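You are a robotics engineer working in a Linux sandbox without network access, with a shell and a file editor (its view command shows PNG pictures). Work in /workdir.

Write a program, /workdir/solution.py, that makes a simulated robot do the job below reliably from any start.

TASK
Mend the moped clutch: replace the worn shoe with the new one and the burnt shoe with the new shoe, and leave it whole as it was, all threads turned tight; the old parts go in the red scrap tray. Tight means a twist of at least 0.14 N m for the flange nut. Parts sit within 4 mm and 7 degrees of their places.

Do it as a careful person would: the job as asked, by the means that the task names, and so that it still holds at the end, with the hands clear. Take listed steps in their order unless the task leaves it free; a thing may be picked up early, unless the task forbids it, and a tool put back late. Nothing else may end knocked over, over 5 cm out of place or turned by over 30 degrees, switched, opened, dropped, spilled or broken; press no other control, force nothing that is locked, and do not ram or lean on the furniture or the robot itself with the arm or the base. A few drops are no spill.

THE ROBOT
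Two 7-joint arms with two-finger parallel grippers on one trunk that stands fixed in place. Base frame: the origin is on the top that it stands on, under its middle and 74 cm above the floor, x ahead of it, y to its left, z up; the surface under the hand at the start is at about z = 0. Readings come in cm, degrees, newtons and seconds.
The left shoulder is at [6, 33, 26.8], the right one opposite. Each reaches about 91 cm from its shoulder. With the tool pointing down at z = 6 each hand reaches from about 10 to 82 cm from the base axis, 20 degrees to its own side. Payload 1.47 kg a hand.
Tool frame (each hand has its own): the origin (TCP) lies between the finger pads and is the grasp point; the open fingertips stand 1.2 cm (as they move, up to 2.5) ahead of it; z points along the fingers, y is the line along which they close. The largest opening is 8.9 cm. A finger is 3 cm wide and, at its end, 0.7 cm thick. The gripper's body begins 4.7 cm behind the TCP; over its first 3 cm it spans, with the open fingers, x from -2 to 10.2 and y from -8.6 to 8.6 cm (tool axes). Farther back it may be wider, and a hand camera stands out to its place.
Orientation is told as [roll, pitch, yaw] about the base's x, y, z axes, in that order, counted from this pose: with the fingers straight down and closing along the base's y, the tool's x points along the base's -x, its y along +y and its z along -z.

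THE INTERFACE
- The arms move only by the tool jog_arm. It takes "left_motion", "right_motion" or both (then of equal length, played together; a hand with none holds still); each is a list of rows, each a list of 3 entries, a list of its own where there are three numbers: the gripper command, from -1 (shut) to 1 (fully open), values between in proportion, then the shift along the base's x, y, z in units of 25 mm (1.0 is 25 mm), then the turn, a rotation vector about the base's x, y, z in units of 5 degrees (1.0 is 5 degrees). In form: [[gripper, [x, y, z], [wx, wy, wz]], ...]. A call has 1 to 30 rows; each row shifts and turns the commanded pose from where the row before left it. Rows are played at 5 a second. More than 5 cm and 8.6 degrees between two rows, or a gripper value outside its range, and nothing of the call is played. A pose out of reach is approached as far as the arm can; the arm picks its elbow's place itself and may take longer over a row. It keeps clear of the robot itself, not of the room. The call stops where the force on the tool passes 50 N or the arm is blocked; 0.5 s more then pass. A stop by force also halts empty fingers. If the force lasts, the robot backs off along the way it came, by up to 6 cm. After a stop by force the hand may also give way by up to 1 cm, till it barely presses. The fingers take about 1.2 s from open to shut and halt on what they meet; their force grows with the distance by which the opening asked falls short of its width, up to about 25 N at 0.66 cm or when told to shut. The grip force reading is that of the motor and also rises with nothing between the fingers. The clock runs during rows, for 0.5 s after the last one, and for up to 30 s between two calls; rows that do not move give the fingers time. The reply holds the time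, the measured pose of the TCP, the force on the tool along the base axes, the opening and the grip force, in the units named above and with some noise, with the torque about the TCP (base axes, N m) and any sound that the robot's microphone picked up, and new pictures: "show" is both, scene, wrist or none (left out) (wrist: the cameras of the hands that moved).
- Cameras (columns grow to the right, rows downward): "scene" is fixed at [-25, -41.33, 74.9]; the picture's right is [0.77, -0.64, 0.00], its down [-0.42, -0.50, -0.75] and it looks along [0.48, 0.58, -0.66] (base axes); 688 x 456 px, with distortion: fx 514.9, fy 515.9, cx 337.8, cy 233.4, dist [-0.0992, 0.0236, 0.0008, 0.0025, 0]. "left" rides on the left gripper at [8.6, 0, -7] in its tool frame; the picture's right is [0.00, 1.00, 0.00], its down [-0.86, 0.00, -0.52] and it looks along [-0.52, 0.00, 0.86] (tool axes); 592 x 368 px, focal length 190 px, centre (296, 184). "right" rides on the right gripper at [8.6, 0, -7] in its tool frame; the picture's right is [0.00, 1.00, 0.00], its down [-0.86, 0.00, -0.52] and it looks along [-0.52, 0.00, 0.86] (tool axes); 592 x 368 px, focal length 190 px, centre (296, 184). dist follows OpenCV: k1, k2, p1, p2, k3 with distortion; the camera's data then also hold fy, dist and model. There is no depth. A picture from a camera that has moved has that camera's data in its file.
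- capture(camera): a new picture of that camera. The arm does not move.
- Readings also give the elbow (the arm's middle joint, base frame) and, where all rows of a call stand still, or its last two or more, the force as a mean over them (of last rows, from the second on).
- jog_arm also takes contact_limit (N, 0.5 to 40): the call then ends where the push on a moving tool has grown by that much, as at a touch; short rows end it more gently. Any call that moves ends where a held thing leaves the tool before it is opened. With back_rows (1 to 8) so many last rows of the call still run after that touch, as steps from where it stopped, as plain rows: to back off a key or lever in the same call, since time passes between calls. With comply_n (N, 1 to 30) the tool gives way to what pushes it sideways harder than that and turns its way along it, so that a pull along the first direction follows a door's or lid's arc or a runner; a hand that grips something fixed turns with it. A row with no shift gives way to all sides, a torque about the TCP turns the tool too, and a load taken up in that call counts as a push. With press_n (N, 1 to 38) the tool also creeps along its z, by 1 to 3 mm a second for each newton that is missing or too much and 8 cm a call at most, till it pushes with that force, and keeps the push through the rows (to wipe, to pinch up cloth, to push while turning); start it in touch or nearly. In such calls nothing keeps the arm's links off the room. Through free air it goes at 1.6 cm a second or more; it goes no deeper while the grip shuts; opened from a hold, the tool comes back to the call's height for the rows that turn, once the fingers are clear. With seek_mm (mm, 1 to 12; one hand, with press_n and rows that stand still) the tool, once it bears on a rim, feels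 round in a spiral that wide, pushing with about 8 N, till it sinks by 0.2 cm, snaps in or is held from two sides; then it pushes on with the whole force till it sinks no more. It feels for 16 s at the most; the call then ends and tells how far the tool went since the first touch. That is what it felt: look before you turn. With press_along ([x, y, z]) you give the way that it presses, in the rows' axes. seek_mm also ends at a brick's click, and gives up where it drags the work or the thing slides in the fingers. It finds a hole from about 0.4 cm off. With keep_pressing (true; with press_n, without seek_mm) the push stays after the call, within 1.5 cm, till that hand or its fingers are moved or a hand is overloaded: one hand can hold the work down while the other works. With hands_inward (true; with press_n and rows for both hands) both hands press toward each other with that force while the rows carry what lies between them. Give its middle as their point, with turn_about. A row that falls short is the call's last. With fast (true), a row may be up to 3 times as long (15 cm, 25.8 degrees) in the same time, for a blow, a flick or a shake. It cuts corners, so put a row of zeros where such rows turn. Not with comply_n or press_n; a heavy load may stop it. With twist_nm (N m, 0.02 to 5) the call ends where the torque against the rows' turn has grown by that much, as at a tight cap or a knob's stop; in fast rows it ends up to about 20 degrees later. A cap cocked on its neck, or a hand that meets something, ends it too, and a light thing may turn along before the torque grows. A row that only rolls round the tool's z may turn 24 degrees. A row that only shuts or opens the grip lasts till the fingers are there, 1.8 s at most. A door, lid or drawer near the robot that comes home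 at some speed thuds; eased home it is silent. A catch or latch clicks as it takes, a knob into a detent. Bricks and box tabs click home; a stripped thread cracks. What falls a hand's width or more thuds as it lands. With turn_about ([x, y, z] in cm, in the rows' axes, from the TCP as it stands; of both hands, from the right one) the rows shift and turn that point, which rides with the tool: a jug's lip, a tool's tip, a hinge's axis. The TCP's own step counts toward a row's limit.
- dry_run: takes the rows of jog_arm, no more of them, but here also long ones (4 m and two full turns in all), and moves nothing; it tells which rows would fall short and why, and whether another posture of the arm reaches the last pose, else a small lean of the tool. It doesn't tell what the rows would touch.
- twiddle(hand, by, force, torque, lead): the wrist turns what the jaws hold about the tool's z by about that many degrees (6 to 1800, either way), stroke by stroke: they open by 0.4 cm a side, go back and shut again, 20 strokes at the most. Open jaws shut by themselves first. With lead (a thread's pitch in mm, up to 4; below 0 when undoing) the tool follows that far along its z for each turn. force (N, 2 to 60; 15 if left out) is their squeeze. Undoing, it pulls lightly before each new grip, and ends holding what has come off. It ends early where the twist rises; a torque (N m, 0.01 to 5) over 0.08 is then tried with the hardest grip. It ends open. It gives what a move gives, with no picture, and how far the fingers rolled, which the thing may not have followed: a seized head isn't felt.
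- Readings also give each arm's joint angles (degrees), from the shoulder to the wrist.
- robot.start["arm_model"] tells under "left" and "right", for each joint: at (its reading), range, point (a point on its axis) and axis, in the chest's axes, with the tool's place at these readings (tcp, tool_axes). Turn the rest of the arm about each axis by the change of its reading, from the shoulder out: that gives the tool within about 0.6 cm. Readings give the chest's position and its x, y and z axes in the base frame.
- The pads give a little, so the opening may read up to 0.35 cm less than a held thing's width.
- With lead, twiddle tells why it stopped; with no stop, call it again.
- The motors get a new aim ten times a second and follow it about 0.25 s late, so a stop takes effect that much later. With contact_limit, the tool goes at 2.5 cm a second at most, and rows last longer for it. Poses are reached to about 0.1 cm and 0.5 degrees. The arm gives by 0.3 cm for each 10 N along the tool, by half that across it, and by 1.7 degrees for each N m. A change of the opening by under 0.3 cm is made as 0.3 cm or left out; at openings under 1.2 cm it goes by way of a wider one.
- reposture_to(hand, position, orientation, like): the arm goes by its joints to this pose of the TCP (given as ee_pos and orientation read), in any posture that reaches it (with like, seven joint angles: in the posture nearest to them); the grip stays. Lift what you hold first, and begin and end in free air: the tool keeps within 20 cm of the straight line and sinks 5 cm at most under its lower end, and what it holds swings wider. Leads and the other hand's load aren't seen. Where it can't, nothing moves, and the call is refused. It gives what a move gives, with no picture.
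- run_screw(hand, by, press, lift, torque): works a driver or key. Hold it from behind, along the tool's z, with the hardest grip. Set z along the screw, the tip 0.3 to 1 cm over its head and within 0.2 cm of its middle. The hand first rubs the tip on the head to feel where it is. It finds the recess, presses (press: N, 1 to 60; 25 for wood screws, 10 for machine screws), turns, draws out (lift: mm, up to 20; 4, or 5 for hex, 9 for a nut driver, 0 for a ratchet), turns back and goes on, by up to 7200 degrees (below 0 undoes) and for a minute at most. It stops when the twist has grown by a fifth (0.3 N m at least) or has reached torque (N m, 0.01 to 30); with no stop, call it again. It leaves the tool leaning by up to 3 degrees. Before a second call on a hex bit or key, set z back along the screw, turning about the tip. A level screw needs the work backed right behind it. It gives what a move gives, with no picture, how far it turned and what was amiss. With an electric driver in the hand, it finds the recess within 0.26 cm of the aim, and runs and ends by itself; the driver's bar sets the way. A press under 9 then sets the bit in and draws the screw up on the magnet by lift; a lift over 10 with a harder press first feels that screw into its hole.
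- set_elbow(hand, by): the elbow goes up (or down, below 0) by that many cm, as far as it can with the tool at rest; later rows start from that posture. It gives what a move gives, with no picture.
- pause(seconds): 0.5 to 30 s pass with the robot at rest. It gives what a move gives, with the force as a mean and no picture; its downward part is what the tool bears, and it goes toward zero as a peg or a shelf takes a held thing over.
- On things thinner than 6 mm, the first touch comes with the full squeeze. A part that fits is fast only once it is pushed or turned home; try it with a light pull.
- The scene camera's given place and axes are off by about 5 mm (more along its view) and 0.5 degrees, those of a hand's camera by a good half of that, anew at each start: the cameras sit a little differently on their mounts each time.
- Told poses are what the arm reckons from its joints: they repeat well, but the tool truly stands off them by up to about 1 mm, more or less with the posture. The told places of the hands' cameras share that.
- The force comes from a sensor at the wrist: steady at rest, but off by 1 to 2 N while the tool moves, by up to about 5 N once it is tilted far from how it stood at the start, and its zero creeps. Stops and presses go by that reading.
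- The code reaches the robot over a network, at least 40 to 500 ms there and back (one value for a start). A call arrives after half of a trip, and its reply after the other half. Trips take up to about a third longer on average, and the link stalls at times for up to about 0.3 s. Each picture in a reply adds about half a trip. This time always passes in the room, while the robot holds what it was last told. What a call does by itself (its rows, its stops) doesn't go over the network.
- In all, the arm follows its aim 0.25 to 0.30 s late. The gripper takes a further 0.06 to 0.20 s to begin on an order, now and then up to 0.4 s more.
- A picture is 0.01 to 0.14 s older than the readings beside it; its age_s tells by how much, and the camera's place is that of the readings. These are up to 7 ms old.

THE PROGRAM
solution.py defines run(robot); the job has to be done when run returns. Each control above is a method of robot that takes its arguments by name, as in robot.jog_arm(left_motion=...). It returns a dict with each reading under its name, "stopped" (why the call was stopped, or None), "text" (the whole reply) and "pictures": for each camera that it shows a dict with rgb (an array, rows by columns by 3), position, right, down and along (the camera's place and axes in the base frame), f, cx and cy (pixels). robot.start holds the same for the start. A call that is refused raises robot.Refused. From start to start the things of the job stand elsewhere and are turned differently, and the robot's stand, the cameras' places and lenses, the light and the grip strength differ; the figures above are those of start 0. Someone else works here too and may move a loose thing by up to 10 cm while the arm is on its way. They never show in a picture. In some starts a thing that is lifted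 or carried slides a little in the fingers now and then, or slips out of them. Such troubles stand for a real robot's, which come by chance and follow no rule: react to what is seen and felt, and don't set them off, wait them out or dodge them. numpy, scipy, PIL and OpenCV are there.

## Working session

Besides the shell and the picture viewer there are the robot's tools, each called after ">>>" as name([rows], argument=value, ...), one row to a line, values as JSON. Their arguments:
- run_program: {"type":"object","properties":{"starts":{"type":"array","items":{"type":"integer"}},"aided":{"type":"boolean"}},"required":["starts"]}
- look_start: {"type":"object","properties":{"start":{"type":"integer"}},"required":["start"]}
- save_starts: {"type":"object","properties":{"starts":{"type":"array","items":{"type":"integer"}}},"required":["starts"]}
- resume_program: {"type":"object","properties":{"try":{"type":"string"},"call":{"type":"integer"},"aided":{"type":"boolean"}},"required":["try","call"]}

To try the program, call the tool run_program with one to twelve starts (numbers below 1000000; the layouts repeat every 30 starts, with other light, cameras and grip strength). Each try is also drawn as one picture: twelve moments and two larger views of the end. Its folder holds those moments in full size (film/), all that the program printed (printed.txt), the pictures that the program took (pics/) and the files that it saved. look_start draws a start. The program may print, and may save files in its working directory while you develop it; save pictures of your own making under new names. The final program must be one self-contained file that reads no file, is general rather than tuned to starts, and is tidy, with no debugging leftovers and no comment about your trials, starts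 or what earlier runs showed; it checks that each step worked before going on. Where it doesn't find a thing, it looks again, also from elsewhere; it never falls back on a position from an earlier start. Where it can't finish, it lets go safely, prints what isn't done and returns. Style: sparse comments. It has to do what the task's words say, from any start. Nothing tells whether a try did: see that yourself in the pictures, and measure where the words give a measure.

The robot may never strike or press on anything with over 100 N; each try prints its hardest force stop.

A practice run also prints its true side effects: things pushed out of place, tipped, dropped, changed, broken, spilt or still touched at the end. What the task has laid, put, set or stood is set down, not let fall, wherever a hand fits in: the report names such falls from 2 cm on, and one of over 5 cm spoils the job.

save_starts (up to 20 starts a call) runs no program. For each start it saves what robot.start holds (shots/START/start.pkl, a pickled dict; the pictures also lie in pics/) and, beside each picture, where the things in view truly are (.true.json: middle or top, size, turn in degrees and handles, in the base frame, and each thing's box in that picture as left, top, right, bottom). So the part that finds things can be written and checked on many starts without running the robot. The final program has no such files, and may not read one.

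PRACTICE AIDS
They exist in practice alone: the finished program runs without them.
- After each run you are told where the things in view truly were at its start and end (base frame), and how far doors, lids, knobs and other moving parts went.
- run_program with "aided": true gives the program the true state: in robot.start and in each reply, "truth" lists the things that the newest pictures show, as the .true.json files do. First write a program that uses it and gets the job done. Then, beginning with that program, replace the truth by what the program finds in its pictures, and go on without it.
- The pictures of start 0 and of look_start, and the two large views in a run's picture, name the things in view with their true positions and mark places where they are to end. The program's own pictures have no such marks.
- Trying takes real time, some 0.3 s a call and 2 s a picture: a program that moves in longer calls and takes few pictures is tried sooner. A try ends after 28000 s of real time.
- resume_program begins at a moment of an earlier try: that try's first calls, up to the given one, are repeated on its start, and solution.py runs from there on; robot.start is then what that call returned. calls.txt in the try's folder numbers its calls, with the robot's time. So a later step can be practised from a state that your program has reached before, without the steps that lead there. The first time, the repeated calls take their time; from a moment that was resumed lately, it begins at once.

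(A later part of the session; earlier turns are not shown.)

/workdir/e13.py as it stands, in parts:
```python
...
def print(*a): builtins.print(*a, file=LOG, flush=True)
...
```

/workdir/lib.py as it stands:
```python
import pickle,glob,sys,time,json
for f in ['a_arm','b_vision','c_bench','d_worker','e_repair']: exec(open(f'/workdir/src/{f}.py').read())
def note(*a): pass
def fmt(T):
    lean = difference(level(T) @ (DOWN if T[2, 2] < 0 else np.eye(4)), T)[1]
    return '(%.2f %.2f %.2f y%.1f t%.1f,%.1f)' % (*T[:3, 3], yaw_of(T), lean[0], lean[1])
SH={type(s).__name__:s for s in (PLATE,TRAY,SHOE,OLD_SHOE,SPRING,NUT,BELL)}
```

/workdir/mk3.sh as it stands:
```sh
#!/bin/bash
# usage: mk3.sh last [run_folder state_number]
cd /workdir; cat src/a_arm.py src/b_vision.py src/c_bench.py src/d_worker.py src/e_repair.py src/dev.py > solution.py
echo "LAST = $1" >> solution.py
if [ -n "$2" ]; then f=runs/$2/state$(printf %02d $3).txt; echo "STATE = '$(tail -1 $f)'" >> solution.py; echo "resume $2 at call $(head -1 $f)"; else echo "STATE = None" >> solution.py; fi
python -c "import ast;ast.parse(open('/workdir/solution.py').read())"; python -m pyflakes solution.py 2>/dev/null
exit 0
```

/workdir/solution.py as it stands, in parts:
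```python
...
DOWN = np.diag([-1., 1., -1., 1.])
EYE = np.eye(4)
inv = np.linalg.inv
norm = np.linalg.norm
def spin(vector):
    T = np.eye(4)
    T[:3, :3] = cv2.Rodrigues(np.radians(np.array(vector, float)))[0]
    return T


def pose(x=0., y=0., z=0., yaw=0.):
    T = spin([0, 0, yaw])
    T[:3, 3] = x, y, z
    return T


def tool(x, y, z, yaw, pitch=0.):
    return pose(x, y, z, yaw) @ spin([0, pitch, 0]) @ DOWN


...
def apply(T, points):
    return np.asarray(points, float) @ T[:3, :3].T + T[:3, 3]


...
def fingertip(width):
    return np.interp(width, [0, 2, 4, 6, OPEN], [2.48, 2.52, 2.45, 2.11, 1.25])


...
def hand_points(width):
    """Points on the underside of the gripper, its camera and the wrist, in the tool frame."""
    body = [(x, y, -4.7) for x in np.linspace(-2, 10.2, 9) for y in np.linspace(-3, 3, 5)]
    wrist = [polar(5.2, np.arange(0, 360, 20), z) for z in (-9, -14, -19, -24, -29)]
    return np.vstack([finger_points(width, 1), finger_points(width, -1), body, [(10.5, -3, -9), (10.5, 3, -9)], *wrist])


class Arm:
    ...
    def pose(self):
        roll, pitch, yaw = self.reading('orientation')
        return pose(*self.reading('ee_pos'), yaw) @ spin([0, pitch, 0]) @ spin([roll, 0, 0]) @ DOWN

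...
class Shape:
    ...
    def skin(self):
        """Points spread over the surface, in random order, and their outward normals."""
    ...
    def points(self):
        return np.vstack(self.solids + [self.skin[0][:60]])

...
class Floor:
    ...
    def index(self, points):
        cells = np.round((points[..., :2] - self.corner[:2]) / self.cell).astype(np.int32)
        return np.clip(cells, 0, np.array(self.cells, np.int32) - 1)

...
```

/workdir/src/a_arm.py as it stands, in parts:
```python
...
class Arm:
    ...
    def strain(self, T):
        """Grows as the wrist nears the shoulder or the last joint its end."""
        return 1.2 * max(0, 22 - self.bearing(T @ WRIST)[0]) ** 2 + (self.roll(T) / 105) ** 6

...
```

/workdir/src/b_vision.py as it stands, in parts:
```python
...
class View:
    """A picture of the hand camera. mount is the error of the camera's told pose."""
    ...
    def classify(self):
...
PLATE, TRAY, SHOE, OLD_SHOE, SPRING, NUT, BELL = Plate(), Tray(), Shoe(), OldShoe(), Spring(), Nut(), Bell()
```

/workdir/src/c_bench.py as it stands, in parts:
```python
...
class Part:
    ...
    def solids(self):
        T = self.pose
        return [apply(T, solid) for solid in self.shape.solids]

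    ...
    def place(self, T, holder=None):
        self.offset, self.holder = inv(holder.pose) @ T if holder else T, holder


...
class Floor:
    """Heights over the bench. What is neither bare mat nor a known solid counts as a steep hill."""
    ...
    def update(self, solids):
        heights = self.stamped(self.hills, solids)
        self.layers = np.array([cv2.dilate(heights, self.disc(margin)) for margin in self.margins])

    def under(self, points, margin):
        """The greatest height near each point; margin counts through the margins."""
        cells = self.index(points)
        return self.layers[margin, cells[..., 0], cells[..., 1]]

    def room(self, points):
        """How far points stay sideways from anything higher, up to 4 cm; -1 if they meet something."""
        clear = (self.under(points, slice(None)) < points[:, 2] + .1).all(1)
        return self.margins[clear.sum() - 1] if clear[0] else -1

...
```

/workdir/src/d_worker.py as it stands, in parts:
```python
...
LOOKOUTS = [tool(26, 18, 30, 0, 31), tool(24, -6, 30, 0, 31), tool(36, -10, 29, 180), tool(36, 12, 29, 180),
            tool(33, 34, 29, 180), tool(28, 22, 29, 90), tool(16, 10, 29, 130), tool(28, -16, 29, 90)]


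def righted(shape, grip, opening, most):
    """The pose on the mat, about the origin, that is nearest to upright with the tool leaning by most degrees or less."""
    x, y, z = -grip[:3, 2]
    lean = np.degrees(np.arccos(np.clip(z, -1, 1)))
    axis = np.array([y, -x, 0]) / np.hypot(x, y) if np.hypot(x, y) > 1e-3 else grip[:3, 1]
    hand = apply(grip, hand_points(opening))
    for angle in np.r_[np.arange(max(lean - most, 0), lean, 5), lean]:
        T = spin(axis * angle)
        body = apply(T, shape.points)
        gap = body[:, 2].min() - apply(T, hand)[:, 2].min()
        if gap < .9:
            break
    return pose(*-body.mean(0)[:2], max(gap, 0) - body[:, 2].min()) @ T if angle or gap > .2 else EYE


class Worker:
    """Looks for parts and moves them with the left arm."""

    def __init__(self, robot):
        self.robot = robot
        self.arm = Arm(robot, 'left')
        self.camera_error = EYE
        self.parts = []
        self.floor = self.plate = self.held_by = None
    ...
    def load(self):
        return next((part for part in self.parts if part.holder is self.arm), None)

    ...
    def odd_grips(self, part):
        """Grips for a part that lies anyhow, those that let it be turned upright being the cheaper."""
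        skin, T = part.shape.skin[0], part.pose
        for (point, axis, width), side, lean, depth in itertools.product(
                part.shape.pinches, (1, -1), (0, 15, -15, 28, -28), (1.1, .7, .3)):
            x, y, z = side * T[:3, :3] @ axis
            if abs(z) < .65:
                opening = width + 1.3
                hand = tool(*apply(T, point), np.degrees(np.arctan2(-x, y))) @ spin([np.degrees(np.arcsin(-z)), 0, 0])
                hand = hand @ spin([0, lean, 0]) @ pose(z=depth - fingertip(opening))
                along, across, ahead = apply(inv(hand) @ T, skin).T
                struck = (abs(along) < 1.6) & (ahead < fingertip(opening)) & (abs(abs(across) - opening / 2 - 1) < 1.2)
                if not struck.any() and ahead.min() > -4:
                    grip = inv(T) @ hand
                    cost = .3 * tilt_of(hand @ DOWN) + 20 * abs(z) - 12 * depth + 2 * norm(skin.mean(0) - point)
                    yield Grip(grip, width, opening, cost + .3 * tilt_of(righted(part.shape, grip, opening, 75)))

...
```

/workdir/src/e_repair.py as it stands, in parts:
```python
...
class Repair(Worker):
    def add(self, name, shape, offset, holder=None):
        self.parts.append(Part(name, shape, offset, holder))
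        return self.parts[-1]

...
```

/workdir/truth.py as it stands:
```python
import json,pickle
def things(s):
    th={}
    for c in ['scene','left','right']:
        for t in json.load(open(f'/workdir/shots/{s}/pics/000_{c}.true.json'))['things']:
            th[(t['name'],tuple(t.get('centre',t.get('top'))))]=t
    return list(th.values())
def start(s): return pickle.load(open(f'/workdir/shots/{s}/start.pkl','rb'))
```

```bash
cd /workdir && python - <<'EOF'
s=open('/workdir/src/d_worker.py').read()
s=s.replace("""        for (point, axis, width), side, lean, depth in itertools.product(
                part.shape.pinches, (1, -1), (0, 15, -15, 28, -28), (1.1, .7, .3)):""","""        for (point, axis, width), side, lean, depth, off in itertools.product(
                part.shape.pinches, (1, -1), (0, 15, -15, 28, -28), (1.1, .7, .4), (0, .7)):""")
s=s.replace("hand = hand @ spin([0, lean, 0]) @ pose(z=depth - fingertip(opening))","hand = hand @ spin([0, lean, 0]) @ pose(x=off, z=depth - fingertip(opening))")
s=s.replace("- 12 * depth + 2 * norm(skin.mean(0) - point)","- 12 * depth + 4 * off + 2 * norm(skin.mean(0) - point)")
s=s.replace("if gap < .9:","if gap < 1.2:")
open('/workdir/src/d_worker.py','w').write(s)
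EOF
python t7.py | tail -9; ./mk3.sh 99; echo "SLIP = (1, .3, 10)" >> solution.py
```

```text
Shoe 90 167 0.1s cost -5 w1.8 (31.27 19.10 5.98 y-180.0 t0.0,0.0) rest tilt 20 tool 70
Shoe 90 362 0.2s cost -1 w1.8 (30.32 20.90 2.87 y-0.0 t0.0,0.0) rest tilt 30 tool 60
Shoe 162 66 0.1s cost 33 w2.8 (33.44 18.88 3.11 y-109.1 t12.2,-10.6) rest tilt 103 tool 45
Nut 90 38 0.2s cost -2 w2.0 (30.00 18.89 2.79 y90.0 t15.0,-0.0) rest tilt 5 tool 70
Nut 180 72 0.4s cost 37 w2.0 (30.00 20.00 2.72 y-105.0 t0.0,0.0) rest tilt 140 tool 40
Spring 97 4 0.4s cost 4 w6.1 (30.00 19.90 1.84 y90.0 t0.0,0.0) rest tilt 27 tool 70
Bell 25 422 0.2s cost -0 w3.1 (30.00 17.01 7.70 y90.0 t15.0,-0.0) rest tilt 0 tool 10
Bell 90 392 0.2s cost -0 w3.1 (30.00 14.29 6.71 y90.0 t15.0,-0.0) rest tilt 0 tool 75
Bell 165 none
```

```bash
cd /workdir && python - <<'EOF'
s=open('/workdir/src/d_worker.py').read()
a=s.index("def righted("); b=s.index("class Worker")
s=s[:a]+'''def righted(shape, grip, opening, most):
    """The pose on the mat, about the origin, that is nearest to upright with the tool leaning by most degrees or less."""
    hands = np.vstack([[grip], LEANS])
    poses = hands @ inv(grip)
    bottom = (poses[:, 2, :3] @ shape.points.T).min(1) + poses[:, 2, 3]
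    gap = np.maximum(bottom - (hands[:, 2, :3] @ hand_points(opening).T).min(1) - hands[:, 2, 3], 0)
    lean = np.degrees(np.arccos(np.clip(-hands[:, 2, 2], -1, 1)))
    k = np.argmin(np.arccos(np.clip(poses[:, 2, 2], -1, 1)) + .1 * gap + 9 * (gap > 1.2) + 9 * (lean > most + 1))
    if k == 0 and gap[0] < .2:
        return EYE
    return pose(*-apply(poses[k], shape.points).mean(0)[:2], gap[k] - bottom[k]) @ poses[k]


'''+s[b:]
s=s.replace("""tool(28, -16, 29, 90)]
""","""tool(28, -16, 29, 90)]
LEANS = [DOWN @ spin([roll, pitch, 0]) for roll in range(-50, 51, 10) for pitch in range(-75, 76, 5)]
""")
open('/workdir/src/d_worker.py','w').write(s)
EOF
python t7.py | tail -9; ./mk3.sh 99; echo "SLIP = (1, .3, 10)" >> solution.py
```

```text
Shoe 90 167 0.1s cost 1 w1.8 (31.27 19.10 5.98 y-180.0 t0.0,0.0) rest tilt 40 tool 50
Shoe 90 362 0.2s cost -1 w2.4 (33.70 20.90 6.54 y-90.0 t0.0,0.0) rest tilt 15 tool 75
Shoe 162 66 0.1s cost 29 w2.4 (33.70 20.42 2.61 y-90.0 t0.0,0.0) rest tilt 108 tool 61
Nut 90 38 0.2s cost -2 w2.0 (30.00 19.35 2.85 y90.0 t0.0,0.0) rest tilt 20 tool 70
Nut 180 72 0.4s cost 27 w2.0 (30.00 20.00 2.72 y75.0 t0.0,0.0) rest tilt 104 tool 76
Spring 97 4 0.5s cost 4 w6.1 (30.00 19.90 1.84 y90.0 t0.0,0.0) rest tilt 27 tool 70
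Bell 25 422 0.3s cost -0 w3.1 (30.00 17.01 7.70 y90.0 t15.0,-0.0) rest tilt 0 tool 10
Bell 90 392 0.3s cost -0 w3.1 (30.00 14.29 6.71 y90.0 t15.0,-0.0) rest tilt 0 tool 75
Bell 165 none
```

```bash
cd /workdir && sed -i 's/for roll in range(-50, 51, 10) for pitch/for roll in range(-70, 71, 10) for pitch/' src/d_worker.py && python t7.py | tail -9; ./mk3.sh 99; echo "SLIP = (1, .3, 10)" >> solution.py
```

```text
Shoe 90 167 0.1s cost -5 w1.8 (31.27 19.10 5.98 y-180.0 t0.0,0.0) rest tilt 20 tool 70
Shoe 90 362 0.3s cost -1 w1.8 (30.32 20.90 2.87 y-0.0 t0.0,0.0) rest tilt 30 tool 60
Shoe 162 66 0.1s cost 27 w2.4 (33.70 20.42 2.61 y-90.0 t0.0,0.0) rest tilt 99 tool 74
Nut 90 38 0.2s cost -2 w2.0 (30.00 19.35 2.85 y90.0 t0.0,0.0) rest tilt 20 tool 70
Nut 180 72 0.5s cost 27 w2.0 (30.00 20.00 2.72 y75.0 t0.0,0.0) rest tilt 104 tool 76
Spring 97 4 0.5s cost 4 w6.1 (30.00 19.90 1.84 y90.0 t0.0,0.0) rest tilt 27 tool 70
Bell 25 422 0.3s cost -0 w3.1 (30.00 17.01 7.70 y90.0 t15.0,-0.0) rest tilt 0 tool 10
Bell 90 392 0.3s cost -0 w3.1 (30.00 14.29 6.71 y90.0 t15.0,-0.0) rest tilt 0 tool 75
Bell 165 none
```

>>> run_program(starts=[27,24,5,10,11,13], aided=true)

```text
start 27: the program ran to its end; ended at 312 s after 111 calls; force stops 0; side effects: none; picture: runs/029_start27/film.png
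truly, at the start (base frame, cm): new shoe middle [25.2, -1.8, 1.4], turned 154.0 degrees; new shoe middle [12.3, 21.4, 1.4], turned 68.0 degrees; blue shoe spring middle [14.3, 0.3, 5.9], turned 175.0 degrees; clutch bell middle [14.5, 3.0, 6.1], turned -90.0 degrees; flange nut middle [14.5, 3.0, 9.3], turned -90.0 degrees; worn shoe middle [16.4, 2.8, 4.9], turned -90.0 degrees; burnt shoe middle [12.6, 3.2, 4.9], turned 90.0 degrees; red scrap tray top [15.5, -16.5, 0.4], turned -90.0 degrees; clutch leaflet middle [43.6, 2.9, 13.3], turned -86.0 degrees; red plug cap middle [26.4, 43.8, 3.4], turned -90.0 degrees; long head nut middle [21.0, 40.6, 2.1], turned -90.0 degrees; red scrap tray middle [15.5, -16.5, 1.3], turned -90.0 degrees
truly, at the end (base frame, cm): new shoe middle [25.2, -1.8, 1.4], turned 154.0 degrees; new shoe middle [12.3, 21.4, 1.4], turned 68.0 degrees; blue shoe spring middle [14.7, 5.7, 5.9], turned 175.0 degrees; blue shoe spring middle [14.3, 0.3, 5.9], turned 175.0 degrees; clutch bell middle [14.5, 3.0, 6.1], turned -90.0 degrees; flange nut middle [31.4, 16.2, 0.7], turned -149.0 degrees; worn shoe middle [16.4, 2.8, 4.9], turned -90.0 degrees; burnt shoe middle [12.6, 3.2, 4.9], turned 90.0 degrees; red scrap tray top [15.5, -16.5, 0.4], turned -90.0 degrees; clutch leaflet middle [43.6, 2.9, 13.3], turned -86.0 degrees; long head nut middle [21.0, 40.6, 2.1], turned -90.0 degrees; red plug cap middle [26.4, 43.8, 3.4], turned -90.0 degrees; thick washer middle [15.8, 40.6, 2.1], turned -90.0 degrees; long head nut middle [21.0, 45.0, 2.1], turned -90.0 degrees; hollow dowel middle [10.6, 40.6, 1.6], turned -90.0 degrees; thick washer middle [15.8, 45.0, 2.1], turned -90.0 degrees
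FAILED Mishap('the nut is out of reach')

start 24: the program ran to its end; ended at 382 s after 111 calls; force stops 0; side effects: clutch spring0 is still touched; picture: runs/029_start24/film.png
truly, at the start (base frame, cm): new shoe middle [13.0, 21.6, 1.4], turned -172.0 degrees; new shoe middle [30.2, 21.2, 1.4], turned -130.0 degrees; blue shoe spring middle [19.7, 10.7, 5.9], turned 175.0 degrees; clutch bell middle [19.5, 8.0, 6.1], turned -90.0 degrees; flange nut middle [19.5, 8.0, 9.3], turned -90.0 degrees; worn shoe middle [21.4, 7.8, 4.9], turned -90.0 degrees; burnt shoe middle [17.5, 8.2, 4.9], turned 90.0 degrees; red scrap tray top [20.5, -11.5, 0.4], turned -90.0 degrees; clutch leaflet middle [50.5, 8.6, 13.3], turned -89.0 degrees; red plug cap middle [31.4, 48.8, 3.4], turned -90.0 degrees; long head nut middle [26.0, 45.6, 2.1], turned -90.0 degrees; long head nut middle [26.0, 50.0, 2.1], turned -90.0 degrees; thick washer middle [20.8, 45.6, 2.1], turned -90.0 degrees; new spark plug middle [31.4, 56.6, 4.7], turned -90.0 degrees; thick washer middle [20.8, 50.0, 2.1], turned -90.0 degrees; long head nut middle [26.0, 54.4, 2.1], turned -90.0 degrees
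truly, at the end (base frame, cm): new shoe middle [13.0, 21.6, 1.4], turned -172.0 degrees; new shoe middle [30.2, 21.2, 1.4], turned -130.0 degrees; blue shoe spring middle [20.3, 16.7, 15.0], turned -102.0 degrees; blue shoe spring middle [19.3, 5.3, 5.9], turned 175.0 degrees; clutch bell middle [29.9, 34.1, 2.5], turned -90.0 degrees; flange nut middle [34.0, 6.1, 0.7], turned -130.0 degrees; worn shoe middle [21.4, 7.8, 4.9], turned -90.0 degrees; burnt shoe middle [17.5, 8.2, 4.9], turned 90.0 degrees; red scrap tray top [20.5, -11.5, 0.4], turned -90.0 degrees; clutch leaflet middle [50.5, 8.6, 13.3], turned -89.0 degrees; red scrap tray middle [20.5, -11.5, 1.3], turned -90.0 degrees; thick washer middle [20.8, 50.0, 2.1], turned -90.0 degrees; wooden peg board middle [23.8, 52.2, 1.2], turned -90.0 degrees; thick washer middle [20.8, 54.4, 2.1], turned -90.0 degrees
FAILED Mishap('the arm did not get to its place ()')

start 5: the program ran to its end; ended at 358 s after 125 calls; force stops 0; side effects: none; picture: runs/029_start5/film.png
truly, at the start (base frame, cm): new shoe middle [38.3, 28.9, 1.4], turned 106.0 degrees; new shoe middle [22.0, 27.8, 1.4], turned 61.0 degrees; blue shoe spring middle [24.7, 5.7, 5.9], turned 175.0 degrees; blue shoe spring middle [24.3, 0.3, 5.9], turned 175.0 degrees; clutch bell middle [24.5, 3.0, 6.1], turned -90.0 degrees; flange nut middle [24.5, 3.0, 9.3], turned -90.0 degrees; worn shoe middle [26.4, 2.8, 4.9], turned -90.0 degrees; burnt shoe middle [22.6, 3.2, 4.9], turned 90.0 degrees; red scrap tray top [25.5, -16.5, 0.4], turned -90.0 degrees; red plug cap middle [36.4, 43.8, 3.4], turned -90.0 degrees; clutch leaflet middle [53.9, -3.8, 13.3], turned -87.0 degrees; new spark plug middle [36.4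, 51.6, 4.7], turned -90.0 degrees; long head nut middle [31.0, 40.6, 2.1], turned -90.0 degrees; long head nut middle [31.0, 45.0, 2.1], turned -90.0 degrees; long head nut middle [31.0, 49.4, 2.1], turned -90.0 degrees; red scrap tray middle [25.5, -16.5, 1.3], turned -90.0 degrees
truly, at the end (base frame, cm): new shoe middle [38.3, 28.9, 1.4], turned 106.0 degrees; new shoe middle [22.0, 27.8, 1.4], turned 61.0 degrees; blue shoe spring middle [24.8, 5.7, 5.9], turned 175.0 degrees; blue shoe spring middle [24.4, 0.3, 5.9], turned 175.0 degrees; clutch bell middle [26.0, 26.4, 2.7], turned 82.0 degrees; flange nut middle [16.4, 11.8, 0.7], turned 24.0 degrees; worn shoe middle [26.4, 2.8, 4.9], turned -90.0 degrees; burnt shoe middle [22.6, 3.1, 4.9], turned 92.0 degrees; red scrap tray top [25.5, -16.5, 0.4], turned -90.0 degrees; clutch leaflet middle [53.9, -3.8, 13.3], turned -87.0 degrees; long head nut middle [31.0, 40.6, 2.1], turned -90.0 degrees; red plug cap middle [36.4, 43.8, 3.4], turned -90.0 degrees; thick washer middle [25.8, 40.6, 2.1], turned -90.0 degrees; long head nut middle [31.0, 45.0, 2.1], turned -90.0 degrees; red scrap tray middle [25.5, -16.5, 1.3], turned -90.0 degrees; hollow dowel middle [20.6, 40.6, 1.6], turned -90.0 degrees
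FAILED Mishap('the bell is out of reach')

start 10: the program ran to its end; ended at 650 s after 313 calls; force stops 0; side effects: clutch new1 is still touched; picture: runs/029_start10/film.png
truly, at the start (base frame, cm): new shoe middle [48.0, 17.9, 1.4], turned -173.0 degrees; new shoe middle [16.7, 15.3, 1.4], turned -124.0 degrees; blue shoe spring middle [29.7, -4.3, 5.9], turned 175.0 degrees; blue shoe spring middle [29.3, -9.7, 5.9], turned 175.0 degrees; clutch bell middle [29.5, -7.0, 6.1], turned -90.0 degrees; flange nut middle [29.5, -7.0, 9.3], turned -90.0 degrees; worn shoe middle [31.4, -7.2, 4.9], turned -90.0 degrees; burnt shoe middle [27.6, -6.8, 4.9], turned 90.0 degrees; red scrap tray top [30.5, -26.5, 0.4], turned -90.0 degrees; clutch leaflet middle [59.2, -13.1, 13.3], turned -93.0 degrees; red scrap tray middle [30.5, -26.5, 1.3], turned -90.0 degrees; red plug cap middle [41.4, 33.8, 3.4], turned -90.0 degrees; long head nut middle [36.0, 30.6, 2.1], turned -90.0 degrees
truly, at the end (base frame, cm): new shoe middle [31.5, -7.1, 4.9], turned -90.0 degrees; new shoe middle [25.1, -2.9, 6.8], turned 42.0 degrees; blue shoe spring middle [16.0, -4.0, 0.5], turned 175.0 degrees; blue shoe spring middle [42.0, -1.9, 0.5], turned 114.0 degrees; clutch bell middle [30.0, 9.9, 2.5], turned -90.0 degrees; flange nut middle [16.0, -12.0, 0.7], turned 75.0 degrees; worn shoe middle [34.8, -27.2, 1.8], turned 90.0 degrees; burnt shoe middle [28.1, -25.2, 1.8], turned 75.0 degrees; red scrap tray top [30.5, -26.5, 0.4], turned -90.0 degrees; red scrap tray middle [30.5, -26.5, 1.3], turned -90.0 degrees; hollow dowel middle [25.6, 30.6, 1.6], turned -90.0 degrees; thick washer middle [30.8, 30.6, 2.1], turned -90.0 degrees; long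 head nut middle [36.0, 30.6, 2.1], turned -90.0 degrees; clutch leaflet middle [59.2, -13.1, 13.3], turned -93.0 degrees; hollow dowel middle [25.6, 35.0, 1.6], turned -90.0 degrees; thick washer middle [30.8, 35.0, 2.1], turned -90.0 degrees
FAILED Mishap('the arm did not get to its place ()')

start 11: the program ran to its end; ended at 943 s after 417 calls; force stops 0; side effects: none; picture: runs/029_start11/film.png
truly, at the start (base frame, cm): new shoe middle [12.2, 8.5, 1.4], turned 8.0 degrees; new shoe middle [34.4, 17.1, 1.4], turned 73.0 degrees; blue shoe spring middle [29.7, -4.3, 5.9], turned 175.0 degrees; blue shoe spring middle [29.3, -9.7, 5.9], turned 175.0 degrees; clutch bell middle [29.5, -7.0, 6.1], turned -90.0 degrees; flange nut middle [29.5, -7.0, 9.3], turned -90.0 degrees; worn shoe middle [31.4, -7.2, 4.9], turned -90.0 degrees; burnt shoe middle [27.6, -6.8, 4.9], turned 90.0 degrees; red scrap tray top [30.5, -26.5, 0.4], turned -90.0 degrees; clutch leaflet middle [55.8, 3.7, 13.3], turned -87.0 degrees; red scrap tray middle [30.5, -26.5, 1.3], turned -90.0 degrees; long head nut middle [36.0, 30.6, 2.1], turned -90.0 degrees; thick washer middle [30.8, 30.6, 2.1], turned -90.0 degrees; red plug cap middle [41.4, 33.8, 3.4], turned -90.0 degrees; hollow dowel middle [25.6, 30.6, 1.6], turned -90.0 degrees; long head nut middle [36.0, 35.0, 2.1], turned -90.0 degrees
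truly, at the end (base frame, cm): new shoe middle [27.5, -6.8, 4.9], turned 90.0 degrees; new shoe middle [31.4, -7.1, 4.9], turned -89.0 degrees; blue shoe spring middle [29.7, -4.3, 5.9], turned 175.0 degrees; blue shoe spring middle [29.2, -9.7, 5.9], turned 176.0 degrees; clutch bell middle [29.5, -7.0, 6.1], turned -30.0 degrees; flange nut middle [29.5, -7.0, 9.3], turned -98.0 degrees; worn shoe middle [34.8, -26.2, 1.8], turned 90.0 degrees; burnt shoe middle [27.3, -26.6, 1.8], turned 151.0 degrees; red scrap tray top [30.5, -26.5, 0.4], turned -90.0 degrees; red scrap tray middle [30.5, -26.5, 1.3], turned -90.0 degrees; clutch leaflet middle [55.8, 3.7, 13.3], turned -87.0 degrees; thick washer middle [30.8, 30.6, 2.1], turned -90.0 degrees; hollow dowel middle [25.6, 30.6, 1.6], turned -90.0 degrees; long head nut middle [36.0, 30.6, 2.1], turned -90.0 degrees
END

start 13: the program ran to its end; ended at 1353 s after 653 calls; force stops 0; side effects: none; picture: runs/029_start13/film.png
truly, at the start (base frame, cm): new shoe middle [34.2, 25.7, 1.4], turned 74.0 degrees; blue shoe spring middle [24.7, 10.7, 5.9], turned 175.0 degrees; clutch bell middle [24.5, 8.0, 6.1], turned -90.0 degrees; flange nut middle [24.5, 8.0, 9.3], turned -90.0 degrees; worn shoe middle [26.4, 7.8, 4.9], turned -90.0 degrees; burnt shoe middle [22.6, 8.2, 4.9], turned 90.0 degrees; red scrap tray top [25.5, -11.5, 0.4], turned -90.0 degrees; clutch leaflet middle [51.1, 4.0, 13.3], turned -92.0 degrees; long head nut middle [31.0, 45.6, 2.1], turned -90.0 degrees; red plug cap middle [36.4, 48.8, 3.4], turned -90.0 degrees; thick washer middle [25.8, 45.6, 2.1], turned -90.0 degrees; long head nut middle [31.0, 50.0, 2.1], turned -90.0 degrees; hollow dowel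 middle [20.6, 45.6, 1.6], turned -90.0 degrees; thick washer middle [25.8, 50.0, 2.1], turned -90.0 degrees; new spark plug middle [36.4, 56.6, 4.7], turned -90.0 degrees; long head nut middle [31.0, 54.4, 2.1], turned -90.0 degrees
truly, at the end (base frame, cm): new shoe middle [22.6, 8.1, 4.9], turned 91.0 degrees; new shoe middle [26.5, 7.8, 4.9], turned -91.0 degrees; blue shoe spring middle [24.7, 10.6, 5.9], turned -5.0 degrees; blue shoe spring middle [24.3, 5.2, 5.9], turned 176.0 degrees; clutch bell middle [24.5, 8.0, 6.1], turned -90.0 degrees; flange nut middle [24.5, 8.0, 9.3], turned 23.0 degrees; worn shoe middle [29.9, -12.4, 1.8], turned 89.0 degrees; burnt shoe middle [22.5, -8.7, 1.9], turned -143.0 degrees; red scrap tray top [25.5, -11.5, 0.4], turned -90.0 degrees; clutch leaflet middle [51.1, 4.0, 13.3], turned -92.0 degrees; red scrap tray middle [25.5, -11.5, 1.3], turned -90.0 degrees; long head nut middle [31.0, 45.6, 2.1], turned -90.0 degrees
END
```

```bash
cd /workdir; for s in 27 24 5 10; do echo "#### $s"; grep -v "refit\|   at " runs/029_start$s/log.txt | tail -14 | cut -c1-230; done
```

```text
#### 27
[92 285]    edges ok n163 0.98 d[ 0.17  0.04 -0.34] r[ -1.1 -10.5  46.5]
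[92 285]    found nut True [31.31 16.31  0.65] yaw 120 tilt 0 TRUE ([31.4, 16.2, 0.7], -149.0, 0)
[93 285]    path 6 
[96 290]    path 1 
[98 292]    reposture [  57.  -37.  -20.  160.  -14.   53. -114.] [  57.  -31.  -20.  161.  -14.   49. -115.] None
[99 293]    reposture [  38.  -31.    0.  161.    0.   49. -125.] [  39.  -29.   -1.  162.   -1.   48. -125.] None
[100 293]    path 11 
[103 296]    path 22 
[106 302]    path 27 
[109 308]    path 13 
[111 312] examine nut 5 1.08 (31.33 16.29 0.22 y-62.0 t-0.8,-3.4) 3.51
[111 312]    edges ok n207 1.00 d[-0.06  0.04 -0.21] r[ 0.2  2.9 57.9]
[111 312]    found nut True [31.27 16.34  0.65] yaw -4 tilt 0 TRUE ([31.4, 16.2, 0.7], -149.0, 0)
[111 312] FAILED Mishap('the nut is out of reach') [('run', 1551), ('persist', 1447), ('put_aside', 1305), ('fetch', 1127), ('pick', 1094), ('approach', 1050)]
#### 24
[89 343] examine spring 4 1.05 (20.04 16.48 1.36 y176.6 t0.4,-0.5) 179.35
[89 343]    found spring True [20.05 16.48  0.84] yaw 177 tilt 179 TRUE ([19.9, 16.5, 0.5], 177.0, 180)
[90 343]    path 6 
[93 348]    path 9 
[96 352]    path 9 
[99 356]    path 9 
[102 359]    path 9 
[104 363] examine spring 5 1.0 (20.02 16.47 1.24 y-3.3 t2.0,0.0) 178.01
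[104 363]    found spring True [20.02 16.48  0.72] yaw -3 tilt 178 TRUE ([19.9, 16.5, 0.5], 177.0, 180)
[105 363]    path 5 
[106 369] approach spring 109.16 3 6.1 (20.02 16.47 2.44 y-93.3 t0.0,0.1)
[109 377] gripped spring 6.12 0.08 [ 4.1  4.6 11.6]
[110 379] DROPPED spring (20.47 15.74 3.14 y-3.2 t1.1,-1.6) 2.28
[111 381] FAILED Mishap('the arm did not get to its place ()') [('run', 1551), ('persist', 1450), ('locate', 1024), ('go', 219), ('follow', 208)]
#### 5
[104 329]    path 12 
[107 333]    path 11 
[109 336] examine bell 4 0.86 (42.40 10.05 8.64 y5.2 t-1.9,-74.0) 106.0
[109 336]    found bell True [44.8  10.14  7.95] yaw 5 tilt 106 TRUE ([26.0, 26.4, 2.7], 82.0, 169)
[110 336]    path 1 
[112 342]    reposture [  74.  -54.  -23.  154.  -18.   74. -113.] [  75.  -42.  -26.  156.  -19.   64. -113.] None
[113 343]    reposture [  47.  -42.    0.  156.    0.   64. -130.] [  50.  -38.   -2.  156.   -1.   62. -129.] None
[114 343]    path 7 
[117 345]    path 10 
[120 348]    path 21 
[123 354]    path 12 
[125 358] examine bell 4 0.77 (49.06 11.16 7.56 y95.2 t4.1,-5.1) 173.45
[125 358]    found bell True [49.29 11.34  5.07] yaw 95 tilt 173 TRUE ([26.0, 26.4, 2.7], 82.0, 169)
[125 358] FAILED Mishap('the bell is out of reach') [('run', 1551), ('persist', 1447), ('put_aside', 1305), ('fetch', 1127), ('pick', 1090), ('approach', 1050)]
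#### 10
[293 617]    path 9 
[296 619]    path 9 
[299 622]    path 9 
[301 625] examine new shoe 5 1.14 (15.34 14.27 0.37 y-106.6 t1.2,1.0) 1.56
[301 625]    edges ok n834 0.98 d[-0.1  -0.02 -0.3 ] r[-1.1 -1.1  0.8]
[301 625]    found new shoe True [17.15 13.55  1.4 ] yaw -106 tilt 0 TRUE ([17.0, 13.4, 1.4], -106.0, 0)
[302 625]    path 2 
[304 630]    reposture [ 33. -55.  23. 166.  20.  66. 107.] [ 29. -46.  28. 168.  24.  57. 105.] None
[305 631]    reposture [ 55. -46.   0. 168.   0.  57. 124.] [ 52. -42.   3. 169.   3.  53. 122.] None
[306 631]    path 23 
[307 636] approach new shoe 6.24 109 3.0 (18.70 12.94 2.75 y69.2 t0.0,0.0)
[311 644] gripped new shoe 3.0 0.04 [ 0.4  0.3 -0.5]
[312 644]    path 24 4 5 6 6 6 6 6 6 6 6 6 6 6 6 6 6 6 6 7 7 8 8 9 9
[313 650] FAILED Mishap('the arm did not get to its place ()') [('run', 1551), ('persist', 1447), ('fit_shoe', 1390), ('bring_home', 1204), ('insert', 1186), ('must_travel', 911), ('travel', 903), ('glide', 884), ('follow', 208)]
```

```bash
cd /workdir && for s in 11 13; do echo "#### $s"; grep "INJECT\|DROPPED\|found\|examine\|edges\|missed\|END" runs/029_start$s/log.txt | cut -c1-200; done
```

```text
#### 11
[57 264] INJECT bell 7
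[57 268] DROPPED bell (13.93 -9.99 3.51 y-0.2 t0.1,0.0) 0.0
[70 283] examine bell 4 0.78 (18.28 -8.71 0.04 y176.3 t-0.4,0.0) 0.36
[70 283]    edges ok n763 0.97 d[-0.01  0.03 -0.07] r[ 0.4 -0.1 -2.5]
[70 283]    found bell True [18.27 -8.68  2.5 ] yaw 174 tilt 0 TRUE ([18.3, -8.7, 2.5], -96.0, 0)
[85 298] examine bell 5 0.84 (18.34 -8.59 0.09 y-95.3 t-0.5,-0.7) 0.9
[85 298]    edges ok n928 0.97 d[-0.08 -0.08 -0.09] r[ 0.2  0.7 29.1]
[85 298]    found bell True [18.26 -8.67  2.5 ] yaw -66 tilt 0 TRUE ([18.3, -8.7, 2.5], -96.0, 0)
[213 513] INJECT new shoe 7
[213 518] DROPPED new shoe (24.66 -2.01 4.68 y43.6 t0.2,0.2) 0.0
[226 530] examine new shoe 4 1.12 (23.71 -0.32 0.39 y44.3 t-0.7,0.9) 1.11
[226 530]    edges ok n681 0.99 d[ 0.08 -0.   -0.29] r[ 0.2 -0.9  0.4]
[226 530]    found new shoe True [22.47  1.22  1.4 ] yaw 45 tilt 0 TRUE ([22.5, 1.2, 1.4], 45.0, 0)
[241 545] examine new shoe 5 1.14 (23.67 -0.23 0.20 y43.8 t-0.7,0.5) 0.83
[241 545]    edges ok n846 0.99 d[ 0.08 -0.05 -0.16] r[ 0.8 -0.4  0.8]
[241 545]    found new shoe True [22.44  1.27  1.4 ] yaw 45 tilt 0 TRUE ([22.5, 1.2, 1.4], 45.0, 0)
[249 559] DROPPED new shoe (25.93 -4.02 4.80 y44.6 t0.3,-0.2) 0.0
[262 571] examine new shoe 4 1.1 (24.80 -1.29 0.61 y52.0 t-5.4,-2.1) 5.73
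[262 571]    edges ok n662 0.99 d[ 0.02  0.08 -0.55] r[ 5.   1.8 -0.1]
[262 571]    found new shoe True [23.33  0.17  1.4 ] yaw 52 tilt 0 TRUE ([23.4, 0.1, 1.4], 52.0, 0)
[277 586] examine new shoe 5 1.09 (24.74 -1.18 0.17 y51.1 t-0.5,-0.1) 0.55
[277 586]    edges ok n819 0.99 d[ 0.08 -0.04 -0.11] r[ 0.3 -0.1  0.7]
[277 586]    found new shoe True [23.32  0.15  1.4 ] yaw 52 tilt 0 TRUE ([23.4, 0.1, 1.4], 52.0, 0)
[283 597] missed new shoe 4.07 0.63
[417 943] END real 773
#### 13
[196 507] INJECT burnt shoe 4
[196 512] DROPPED burnt shoe (17.93 1.51 4.77 y57.5 t-0.0,-0.2) 0.0
[213 530] examine burnt shoe 4 0.97 (12.66 9.56 0.51 y-59.7 t5.8,-16.9) 17.87
[213 530]    edges BAD n44 0.55 d[ 0.03 -0.09  0.13] r[-0.4  0.5  0.5]
[213 530]    found burnt shoe True [13.95 10.12  2.43] yaw -60 tilt 18 TRUE ([14.0, 9.3, 1.5], 79.0, 161)
[232 552] examine burnt shoe 5 0.98 (12.09 9.37 1.90 y-57.2 t5.5,17.9) 18.67
[232 552]    edges ok n434 0.68 d[ 0.01  0.09 -0.16] r[-2.8  1.2  2.2]
[232 552]    found burnt shoe True [14.22 10.24  2.52] yaw -55 tilt 19 TRUE ([14.0, 9.3, 1.5], 79.0, 161)
[264 610] INJECT new shoe 8
[264 615] DROPPED new shoe (21.30 20.34 3.36 y-115.6 t0.0,0.1) 0.0
[277 635] examine new shoe 4 1.12 (19.02 20.54 0.15 y-134.3 t-5.5,-1.0) 5.57
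[277 635]    edges ok n692 0.99 d[-0.1   0.18  0.02] r[ 7.9 -0.   0.5]
[277 635]    found new shoe True [20.28 19.21  1.4 ] yaw -134 tilt 0 TRUE ([20.1, 19.2, 1.5], -134.0, 2)
[292 652] examine new shoe 5 1.05 (19.00 20.68 0.45 y-134.0 t1.3,-0.1) 1.32
[292 652]    edges ok n859 0.99 d[-0.06  0.04 -0.22] r[ 0.6 -1.1  0. ]
[292 652]    found new shoe True [20.3 19.2  1.4] yaw -134 tilt 0 TRUE ([20.1, 19.2, 1.5], -134.0, 2)
[421 849] INJECT spring 3
[421 854] DROPPED spring (23.03 16.71 5.25 y0.8 t-0.2,0.1) 0.0
[434 870] examine spring 4 1.11 (25.45 19.29 0.36 y175.7 t-1.6,1.8) 2.37
[434 870]    edges ok n251 0.87 d[ 0.05  0.06 -0.44] r[ 8.8 -2.5 -0.9]
[434 870]    found spring True [25.49 19.28  0.44] yaw 175 tilt 7 TRUE ([25.3, 19.3, 0.5], 175.0, 0)
[453 892] examine spring 5 1.09 (25.47 19.30 0.21 y175.6 t-0.2,0.2) 0.31
[453 892]    edges ok n312 0.87 d[ 0.    0.02 -0.25] r[ 3.5 -0.4 -0.8]
[453 892]    found spring True [25.47 19.32  0.52] yaw 175 tilt 0 TRUE ([25.3, 19.3, 0.5], 175.0, 0)
[471 927] DROPPED spring (27.38 18.51 3.30 y-108.3 t-0.1,0.3) 0.0
[488 951] examine spring 4 1.09 (26.87 18.29 0.30 y-123.7 t-0.4,-1.0) 1.09
[488 951]    edges ok n237 0.82 d[-0.01  0.01 -0.38] r[ 1.7  3.1 -0.6]
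[488 951]    found spring True [26.86 18.3   0.52] yaw -124 tilt 0 TRUE ([26.7, 18.3, 0.5], -124.0, 0)
[507 973] examine spring 5 1.08 (26.83 18.30 0.22 y-123.4 t-0.2,0.7) 0.74
[507 973]    edges ok n319 0.89 d[ 0.02  0.   -0.24] r[ 1.3  0.4 -0.7]
[507 973]    found spring True [26.85 18.3   0.52] yaw -124 tilt 0 TRUE ([26.7, 18.3, 0.5], -124.0, 0)
[590 1110] INJECT nut 1
[590 1114] DROPPED nut (12.79 10.97 3.22 y-118.2 t-0.3,0.2) 0.0
[607 1138] examine nut 4 1.08 (11.52 10.62 0.23 y-129.3 t-12.2,-2.6) 12.48
[607 1138]    edges ok n163 1.00 d[-0.01  0.11 -0.32] r[13.4  2.1 -1.3]
[607 1138]    found nut True [11.52 10.73  0.65] yaw -131 tilt 0 TRUE ([11.4, 10.7, 0.7], 14.0, 0)
[626 1160] examine nut 5 0.88 (11.53 10.68 0.16 y-50.0 t-2.3,-2.9) 3.66
[626 1160]    edges ok n211 1.00 d[-0.01  0.05 -0.2 ] r[ 1.3  1.9 38.5]
[626 1160]    found nut True [11.52 10.73  0.65] yaw -12 tilt 0 TRUE ([11.4, 10.7, 0.7], 14.0, 0)
[653 1353] END real 1034
```

```bash
cd /workdir && grep -v "refit" runs/029_start27/log.txt | sed -n '14,70p' | grep -v "path\|reposture" | cut -c1-200; echo; tail -8 runs/029_start10/log.txt | cut -c1-250; tail -3 runs/029_start10/calls.txt | cut -c1-400; ls runs/029_start10 | grep -v pkl | head -30
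```

```text
[31 43] ===== 2 taking the nut off real 38
[33 46]    at (14.43 3.13 14.91 y60.0 t0.1,-0.1) [ 69. -26.   6. 155.   3.  50. -48.]
[33 46] approach nut 23.3 6 1.68 (14.38 3.12 11.40 y59.8 t0.0,0.0)
[37 118] twiddle  (14.47 3.03 11.77 y-49.9 t-0.1,0.1) 2.64
[38 192] twiddle  (14.49 2.99 12.08 y-50.1 t0.2,0.2) 2.64
[39 222] twiddle it has come off its thread and is still held (14.51 3.00 12.71 y-50.3 t0.5,0.4) 1.68
[41 224]    short:  7: the arm would meet the robot's body; short by 2.1 cm and 7.0 degre
[44 224] INJECT nut 4
[44 227] DROPPED nut (21.12 13.03 4.20 y-156.6 t-0.0,-0.1) 0.0
[47 230]    at (21.23 13.02 18.99 y-103.3 t-0.0,-0.1) [ 18. -52.  31. 159.  25.  70. 106.]
[50 234]    at (21.13 13.01 18.98 y172.0 t-0.0,-0.1) [ 37. -46.  14. 160.  11.  66.  35.]
[53 237]    at (21.13 13.02 18.99 y82.0 t-0.2,0.0) [ 59. -45.  -6. 160.  -4.  65. -41.]
[56 240]    at (21.08 13.03 19.02 y-2.9 t0.1,-0.1) [  79.  -48.  -24.  159.  -19.   68. -113.]
[57 240] examine nut 4 1.11 (18.40 9.08 1.37 y-27.4 t6.7,-23.5) 24.4
[57 240]    edges BAD n54 0.33 d[ 0.16  0.06 -0.13] r[-14.4   0.1  23.3]
[57 240]    found nut True [18.14  9.01  1.96] yaw -27 tilt 24 TRUE ([31.4, 16.2, 0.7], -149.0, 0)
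[59 245]    at (15.29 9.71 12.95 y-12.6 t-0.2,0.2) [  87.  -41.  -21.  167.  -17.   53. -112.]
[62 247]    at (16.48 6.67 12.98 y52.1 t0.1,-0.2) [ 76. -30.  -8. 162.  -6.  48. -55.]
[65 250]    at (19.64 6.39 12.99 y117.3 t-0.2,-0.0) [ 61. -26.   2. 159.   2.  47.  -1.]
[68 253]    at (21.32 9.22 12.95 y-177.9 t0.1,-0.1) [ 47. -30.  11. 162.   7.  48.  54.]
[71 255]    at (19.43 11.77 13.00 y-112.8 t0.1,-0.0) [ 36. -41.  24. 166.  19.  54. 110.]
[72 255] examine nut 5 0.69 (18.56 8.84 0.91 y168.1 t9.9,-4.0) 10.68
[72 255]    edges BAD n57 0.38 d[ 0.07 -0.08 -0.2 ] r[ 4.3  2.8 16.6]
[72 255]    found nut True [18.51  8.73  1.55] yaw 168 tilt 11 TRUE ([31.4, 16.2, 0.7], -149.0, 0)
[74 261]    at (19.23 9.04 8.56 y-131.5 t2.4,2.8) [ 38. -23.  25. 163.  16.  43.  97.]
[74 261] approach nut 40.36 10 2.0 (19.07 9.17 3.62 y-131.7 t2.4,2.7)
[77 268] missed nut 1.16 -0.05
[82 275]    at (18.50 8.74 19.00 y-112.5 t0.0,-0.2) [ 36. -42.  25. 156.  18.  65. 114.]
[85 279]    at (18.45 8.81 18.94 y162.4 t-0.1,0.0) [ 54. -39.   8. 157.   6.  62.  40.]
[88 282]    at (18.52 8.82 18.95 y72.4 t-0.2,-0.0) [ 75. -40. -12. 157.  -8.  62. -38.]
[91 285]    at (18.56 8.84 18.99 y-12.6 t0.0,0.0) [  94.  -44.  -28.  156.  -21.   66. -111.]
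[92 285] examine nut 4 1.03 (31.13 16.27 0.34 y73.8 t5.9,6.4) 8.74
[92 285]    edges ok n163 0.98 d[ 0.17  0.04 -0.34] r[ -1.1 -10.5  46.5]
[92 285]    found nut True [31.31 16.31  0.65] yaw 120 tilt 0 TRUE ([31.4, 16.2, 0.7], -149.0, 0)
[94 290]    at (28.37 15.50 12.98 y16.7 t-0.0,0.1) [  76.  -37.  -40.  160.  -28.   53. -103.]
[97 291]    at (28.35 15.48 12.99 y16.7 t-0.0,0.1) [  76.  -37.  -40.  160.  -28.   53. -103.]

[305 631]    reposture [ 55. -46.   0. 168.   0.  57. 124.] [ 52. -42.   3. 169.   3.  53. 122.] None
[306 631]    path 23 
[307 636]    at (18.72 12.92 9.34 y69.1 t0.1,0.2) [ 87. -41. -36. 171. -31.  49. -31.]
[307 636] approach new shoe 6.24 109 3.0 (18.70 12.94 2.75 y69.2 t0.0,0.0)
[308 636] refit new shoe ok n172 1.00 d[-0.02  0.01  0.01] r[0.  0.  0.1]
[311 644] gripped new shoe 3.0 0.04 [ 0.4  0.3 -0.5]
[312 644]    path 24 4 5 6 6 6 6 6 6 6 6 6 6 6 6 6 6 6 6 7 7 8 8 9 9
[313 650] FAILED Mishap('the arm did not get to its place ()') [('run', 1551), ('persist', 1447), ('fit_shoe', 1390), ('bring_home', 1204), ('insert', 1186), ('must_travel', 911), ('travel', 903), ('glide', 884), ('follow', 208)]
311 644.2 s jog_arm
312 644.5 s dry_run
313 649.9 s jog_arm
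calls.txt
film
film.png
log.txt
pics
printed.txt
solution.py
state00.txt
state01.txt
state02.txt
state03.txt
state04.txt
state05.txt
state06.txt
state07.txt
state08.txt
state09.txt
```

```bash
cd /workdir && grep -A12 "^\[241 " runs/029_start11/log.txt | tail -10| cut -c1-220; grep -B8 "^\[471 .*DROPPED" runs/029_start13/log.txt | cut -c1-220; grep -h "INJECT\|DROPPED\|STOP" runs/029_start{5,24,10,27}/log.txt | cut -c1-200
```

```text
[243 550] approach new shoe 12.08 94 3.0 (21.39 2.57 2.75 y-140.4 t0.0,0.0)
[244 550] refit new shoe ok n164 0.96 d[-0.02 -0.03  0.02] r[ 0.  0. -0.]
[247 557] gripped new shoe 3.0 -0.08 [-0.3  0.1  1.3]
[248 557]    path 7 4 5 6 7 7 9 9
[249 559]    STOP stopped in row 6 (left hand): the held thing left the tool; the comman [23.55, -1.15, 7.48] 0.0
[249 559] DROPPED new shoe (25.93 -4.02 4.80 y44.6 t0.3,-0.2) 0.0
[251 560]    path 4 
[252 562]    at (25.95 -4.03 19.00 y-111.6 t0.0,-0.2) [ 37.  -8.  24. 131.   3.  56. 127.]
[254 562]    path 11 
[255 565]    at (25.88 -4.08 18.96 y163.0 t0.3,0.0) [ 42.  -7.  20. 131.   2.  56.  43.]
[464 918] gripped spring 1.06 -0.13 [-0.8  0.3  0.2]
[465 918]    path 6 4 5 6 6 7 8
[466 920]    at (27.27 19.13 7.95 y17.2 t0.1,-0.2) [ 80. -43. -56. 168. -47.  51. -96.]
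[467 921]    reposture [  64.  -43.  -37.  168.  -31.   51. -107.] [  66.  -34.  -40.  169.  -32.   42. -107.] None
[468 923]    reposture [  49.  -34.  -20.  169.  -16.   42. -119.] [  49.  -29.  -20.  170.  -16.   38. -119.] None
[469 924]    reposture [  33.  -29.    0.  170.    0.   38. -130.] [  34.  -28.   -1.  171.   -1.   37. -129.] None
[470 924]    path 24 7 6 6 6 6 6 6 6 6 6 6 6 6 6 6 6 6 6 7 8 9 10 10 10
[471 927]    STOP stopped in row 8 (left hand): the held thing left the tool; the comman [27.97, 20.31, 5.88] 0.0
[471 927] DROPPED spring (27.38 18.51 3.30 y-108.3 t-0.1,0.3) 0.0
[46 244] INJECT nut 6
[46 249] DROPPED nut (16.89 11.64 3.29 y-81.2 t0.1,-0.2) 0.0
[96 317] INJECT bell 2
[96 320] DROPPED bell (24.63 12.69 9.51 y10.8 t0.1,-0.2) 0.0
[76 320] INJECT spring 3
[76 325] DROPPED spring (24.55 17.48 4.02 y10.8 t0.0,-0.2) 0.0
[110 379] DROPPED spring (20.47 15.74 3.14 y-3.2 t1.1,-1.6) 2.28
[49 244] INJECT nut 5
[49 248] DROPPED nut (40.15 -0.74 3.22 y155.4 t-0.1,-0.0) 0.0
[265 583] INJECT new shoe 7
[265 588] DROPPED new shoe (13.35 10.51 3.29 y-66.6 t0.1,-0.1) 0.0
[44 224] INJECT nut 4
[44 227] DROPPED nut (21.12 13.03 4.20 y-156.6 t-0.0,-0.1) 0.0
```

```bash
cd /workdir && cat > elib.py <<'EOF'
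exec(open('/workdir/lib.py').read())
from truth import start
def load_e(f):
    d=pickle.load(open(f,'rb')); s=int(f.split('start')[1].split('/')[0])
    class R: pass
    R.start=start(27); job=Repair(R)
    for name,sh,P in d['parts']: job.add(name,SH[sh],P)
    job.plate,job.tray=job.parts[:2]
    job.floor=Floor.__new__(Floor); job.floor.hills=d['hills'].astype(np.float32); job.floor.update(job.solids())
    views=[]
    for rgb,cam,foc,cen,fing in d['views']:
        v=View.__new__(View); v.rgb=rgb.astype(np.float32); v.light=255*(v.rgb/255)**1.6; v.camera,v.focal,v.centre,v.fingers=cam,foc,cen,fing
        v.size=np.array(rgb.shape[1::-1]); v.colours=v.classify(); views.append(v)
    return job,job.parts[d['k']],views,d
EOF
cat > t9.py <<'EOF'
exec(open('/workdir/elib.py').read())
job,part,views,d=load_e('runs/029_start27/e111.pkl')
part.place(pose(31.27,16.34,0,-4)); job.floor.update(job.solids(but=[part]))
for g in NUT.grips:
    T=part.pose@g.pose; p=apply(T,hand_points(g.opening)); bad=job.floor.under(p,0)>p[:,2]+.1
    print(job.floor.room(p),round(job.arm.strain(T),1),p[bad][:2].round(1).tolist(),job.floor.under(p,0)[bad][:2])
ims=[v.rgb[:,:,::-1].astype(np.uint8) for v in views[1:3]]
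cv2.imwrite('v/m.png',np.hstack(ims))
EOF
python t9.py
```

```text
-1 8.7 [[32.8, 17.8, 0.3], [32.8, 18.5, 0.3]] [1.5 1.5]
-1 0.4 [[33.4, 16.6, 0.3], [34.0, 16.2, 0.3]] [3.  4.5]
-1 0.0 [[33.4, 18.9, 1.3], [34.9, 19.7, 6.1]] [3.  7.5]
-1 0.0 [[32.8, 17.8, 0.3], [32.8, 18.5, 0.3]] [1.5 1.5]
-1 0.4 [[33.0, 13.5, 1.3], [35.3, 11.9, 7.4]] [1.5 7.5]
-1 8.3 [[33.3, 15.8, 0.3], [34.0, 16.1, 0.3]] [3.  4.5]
```

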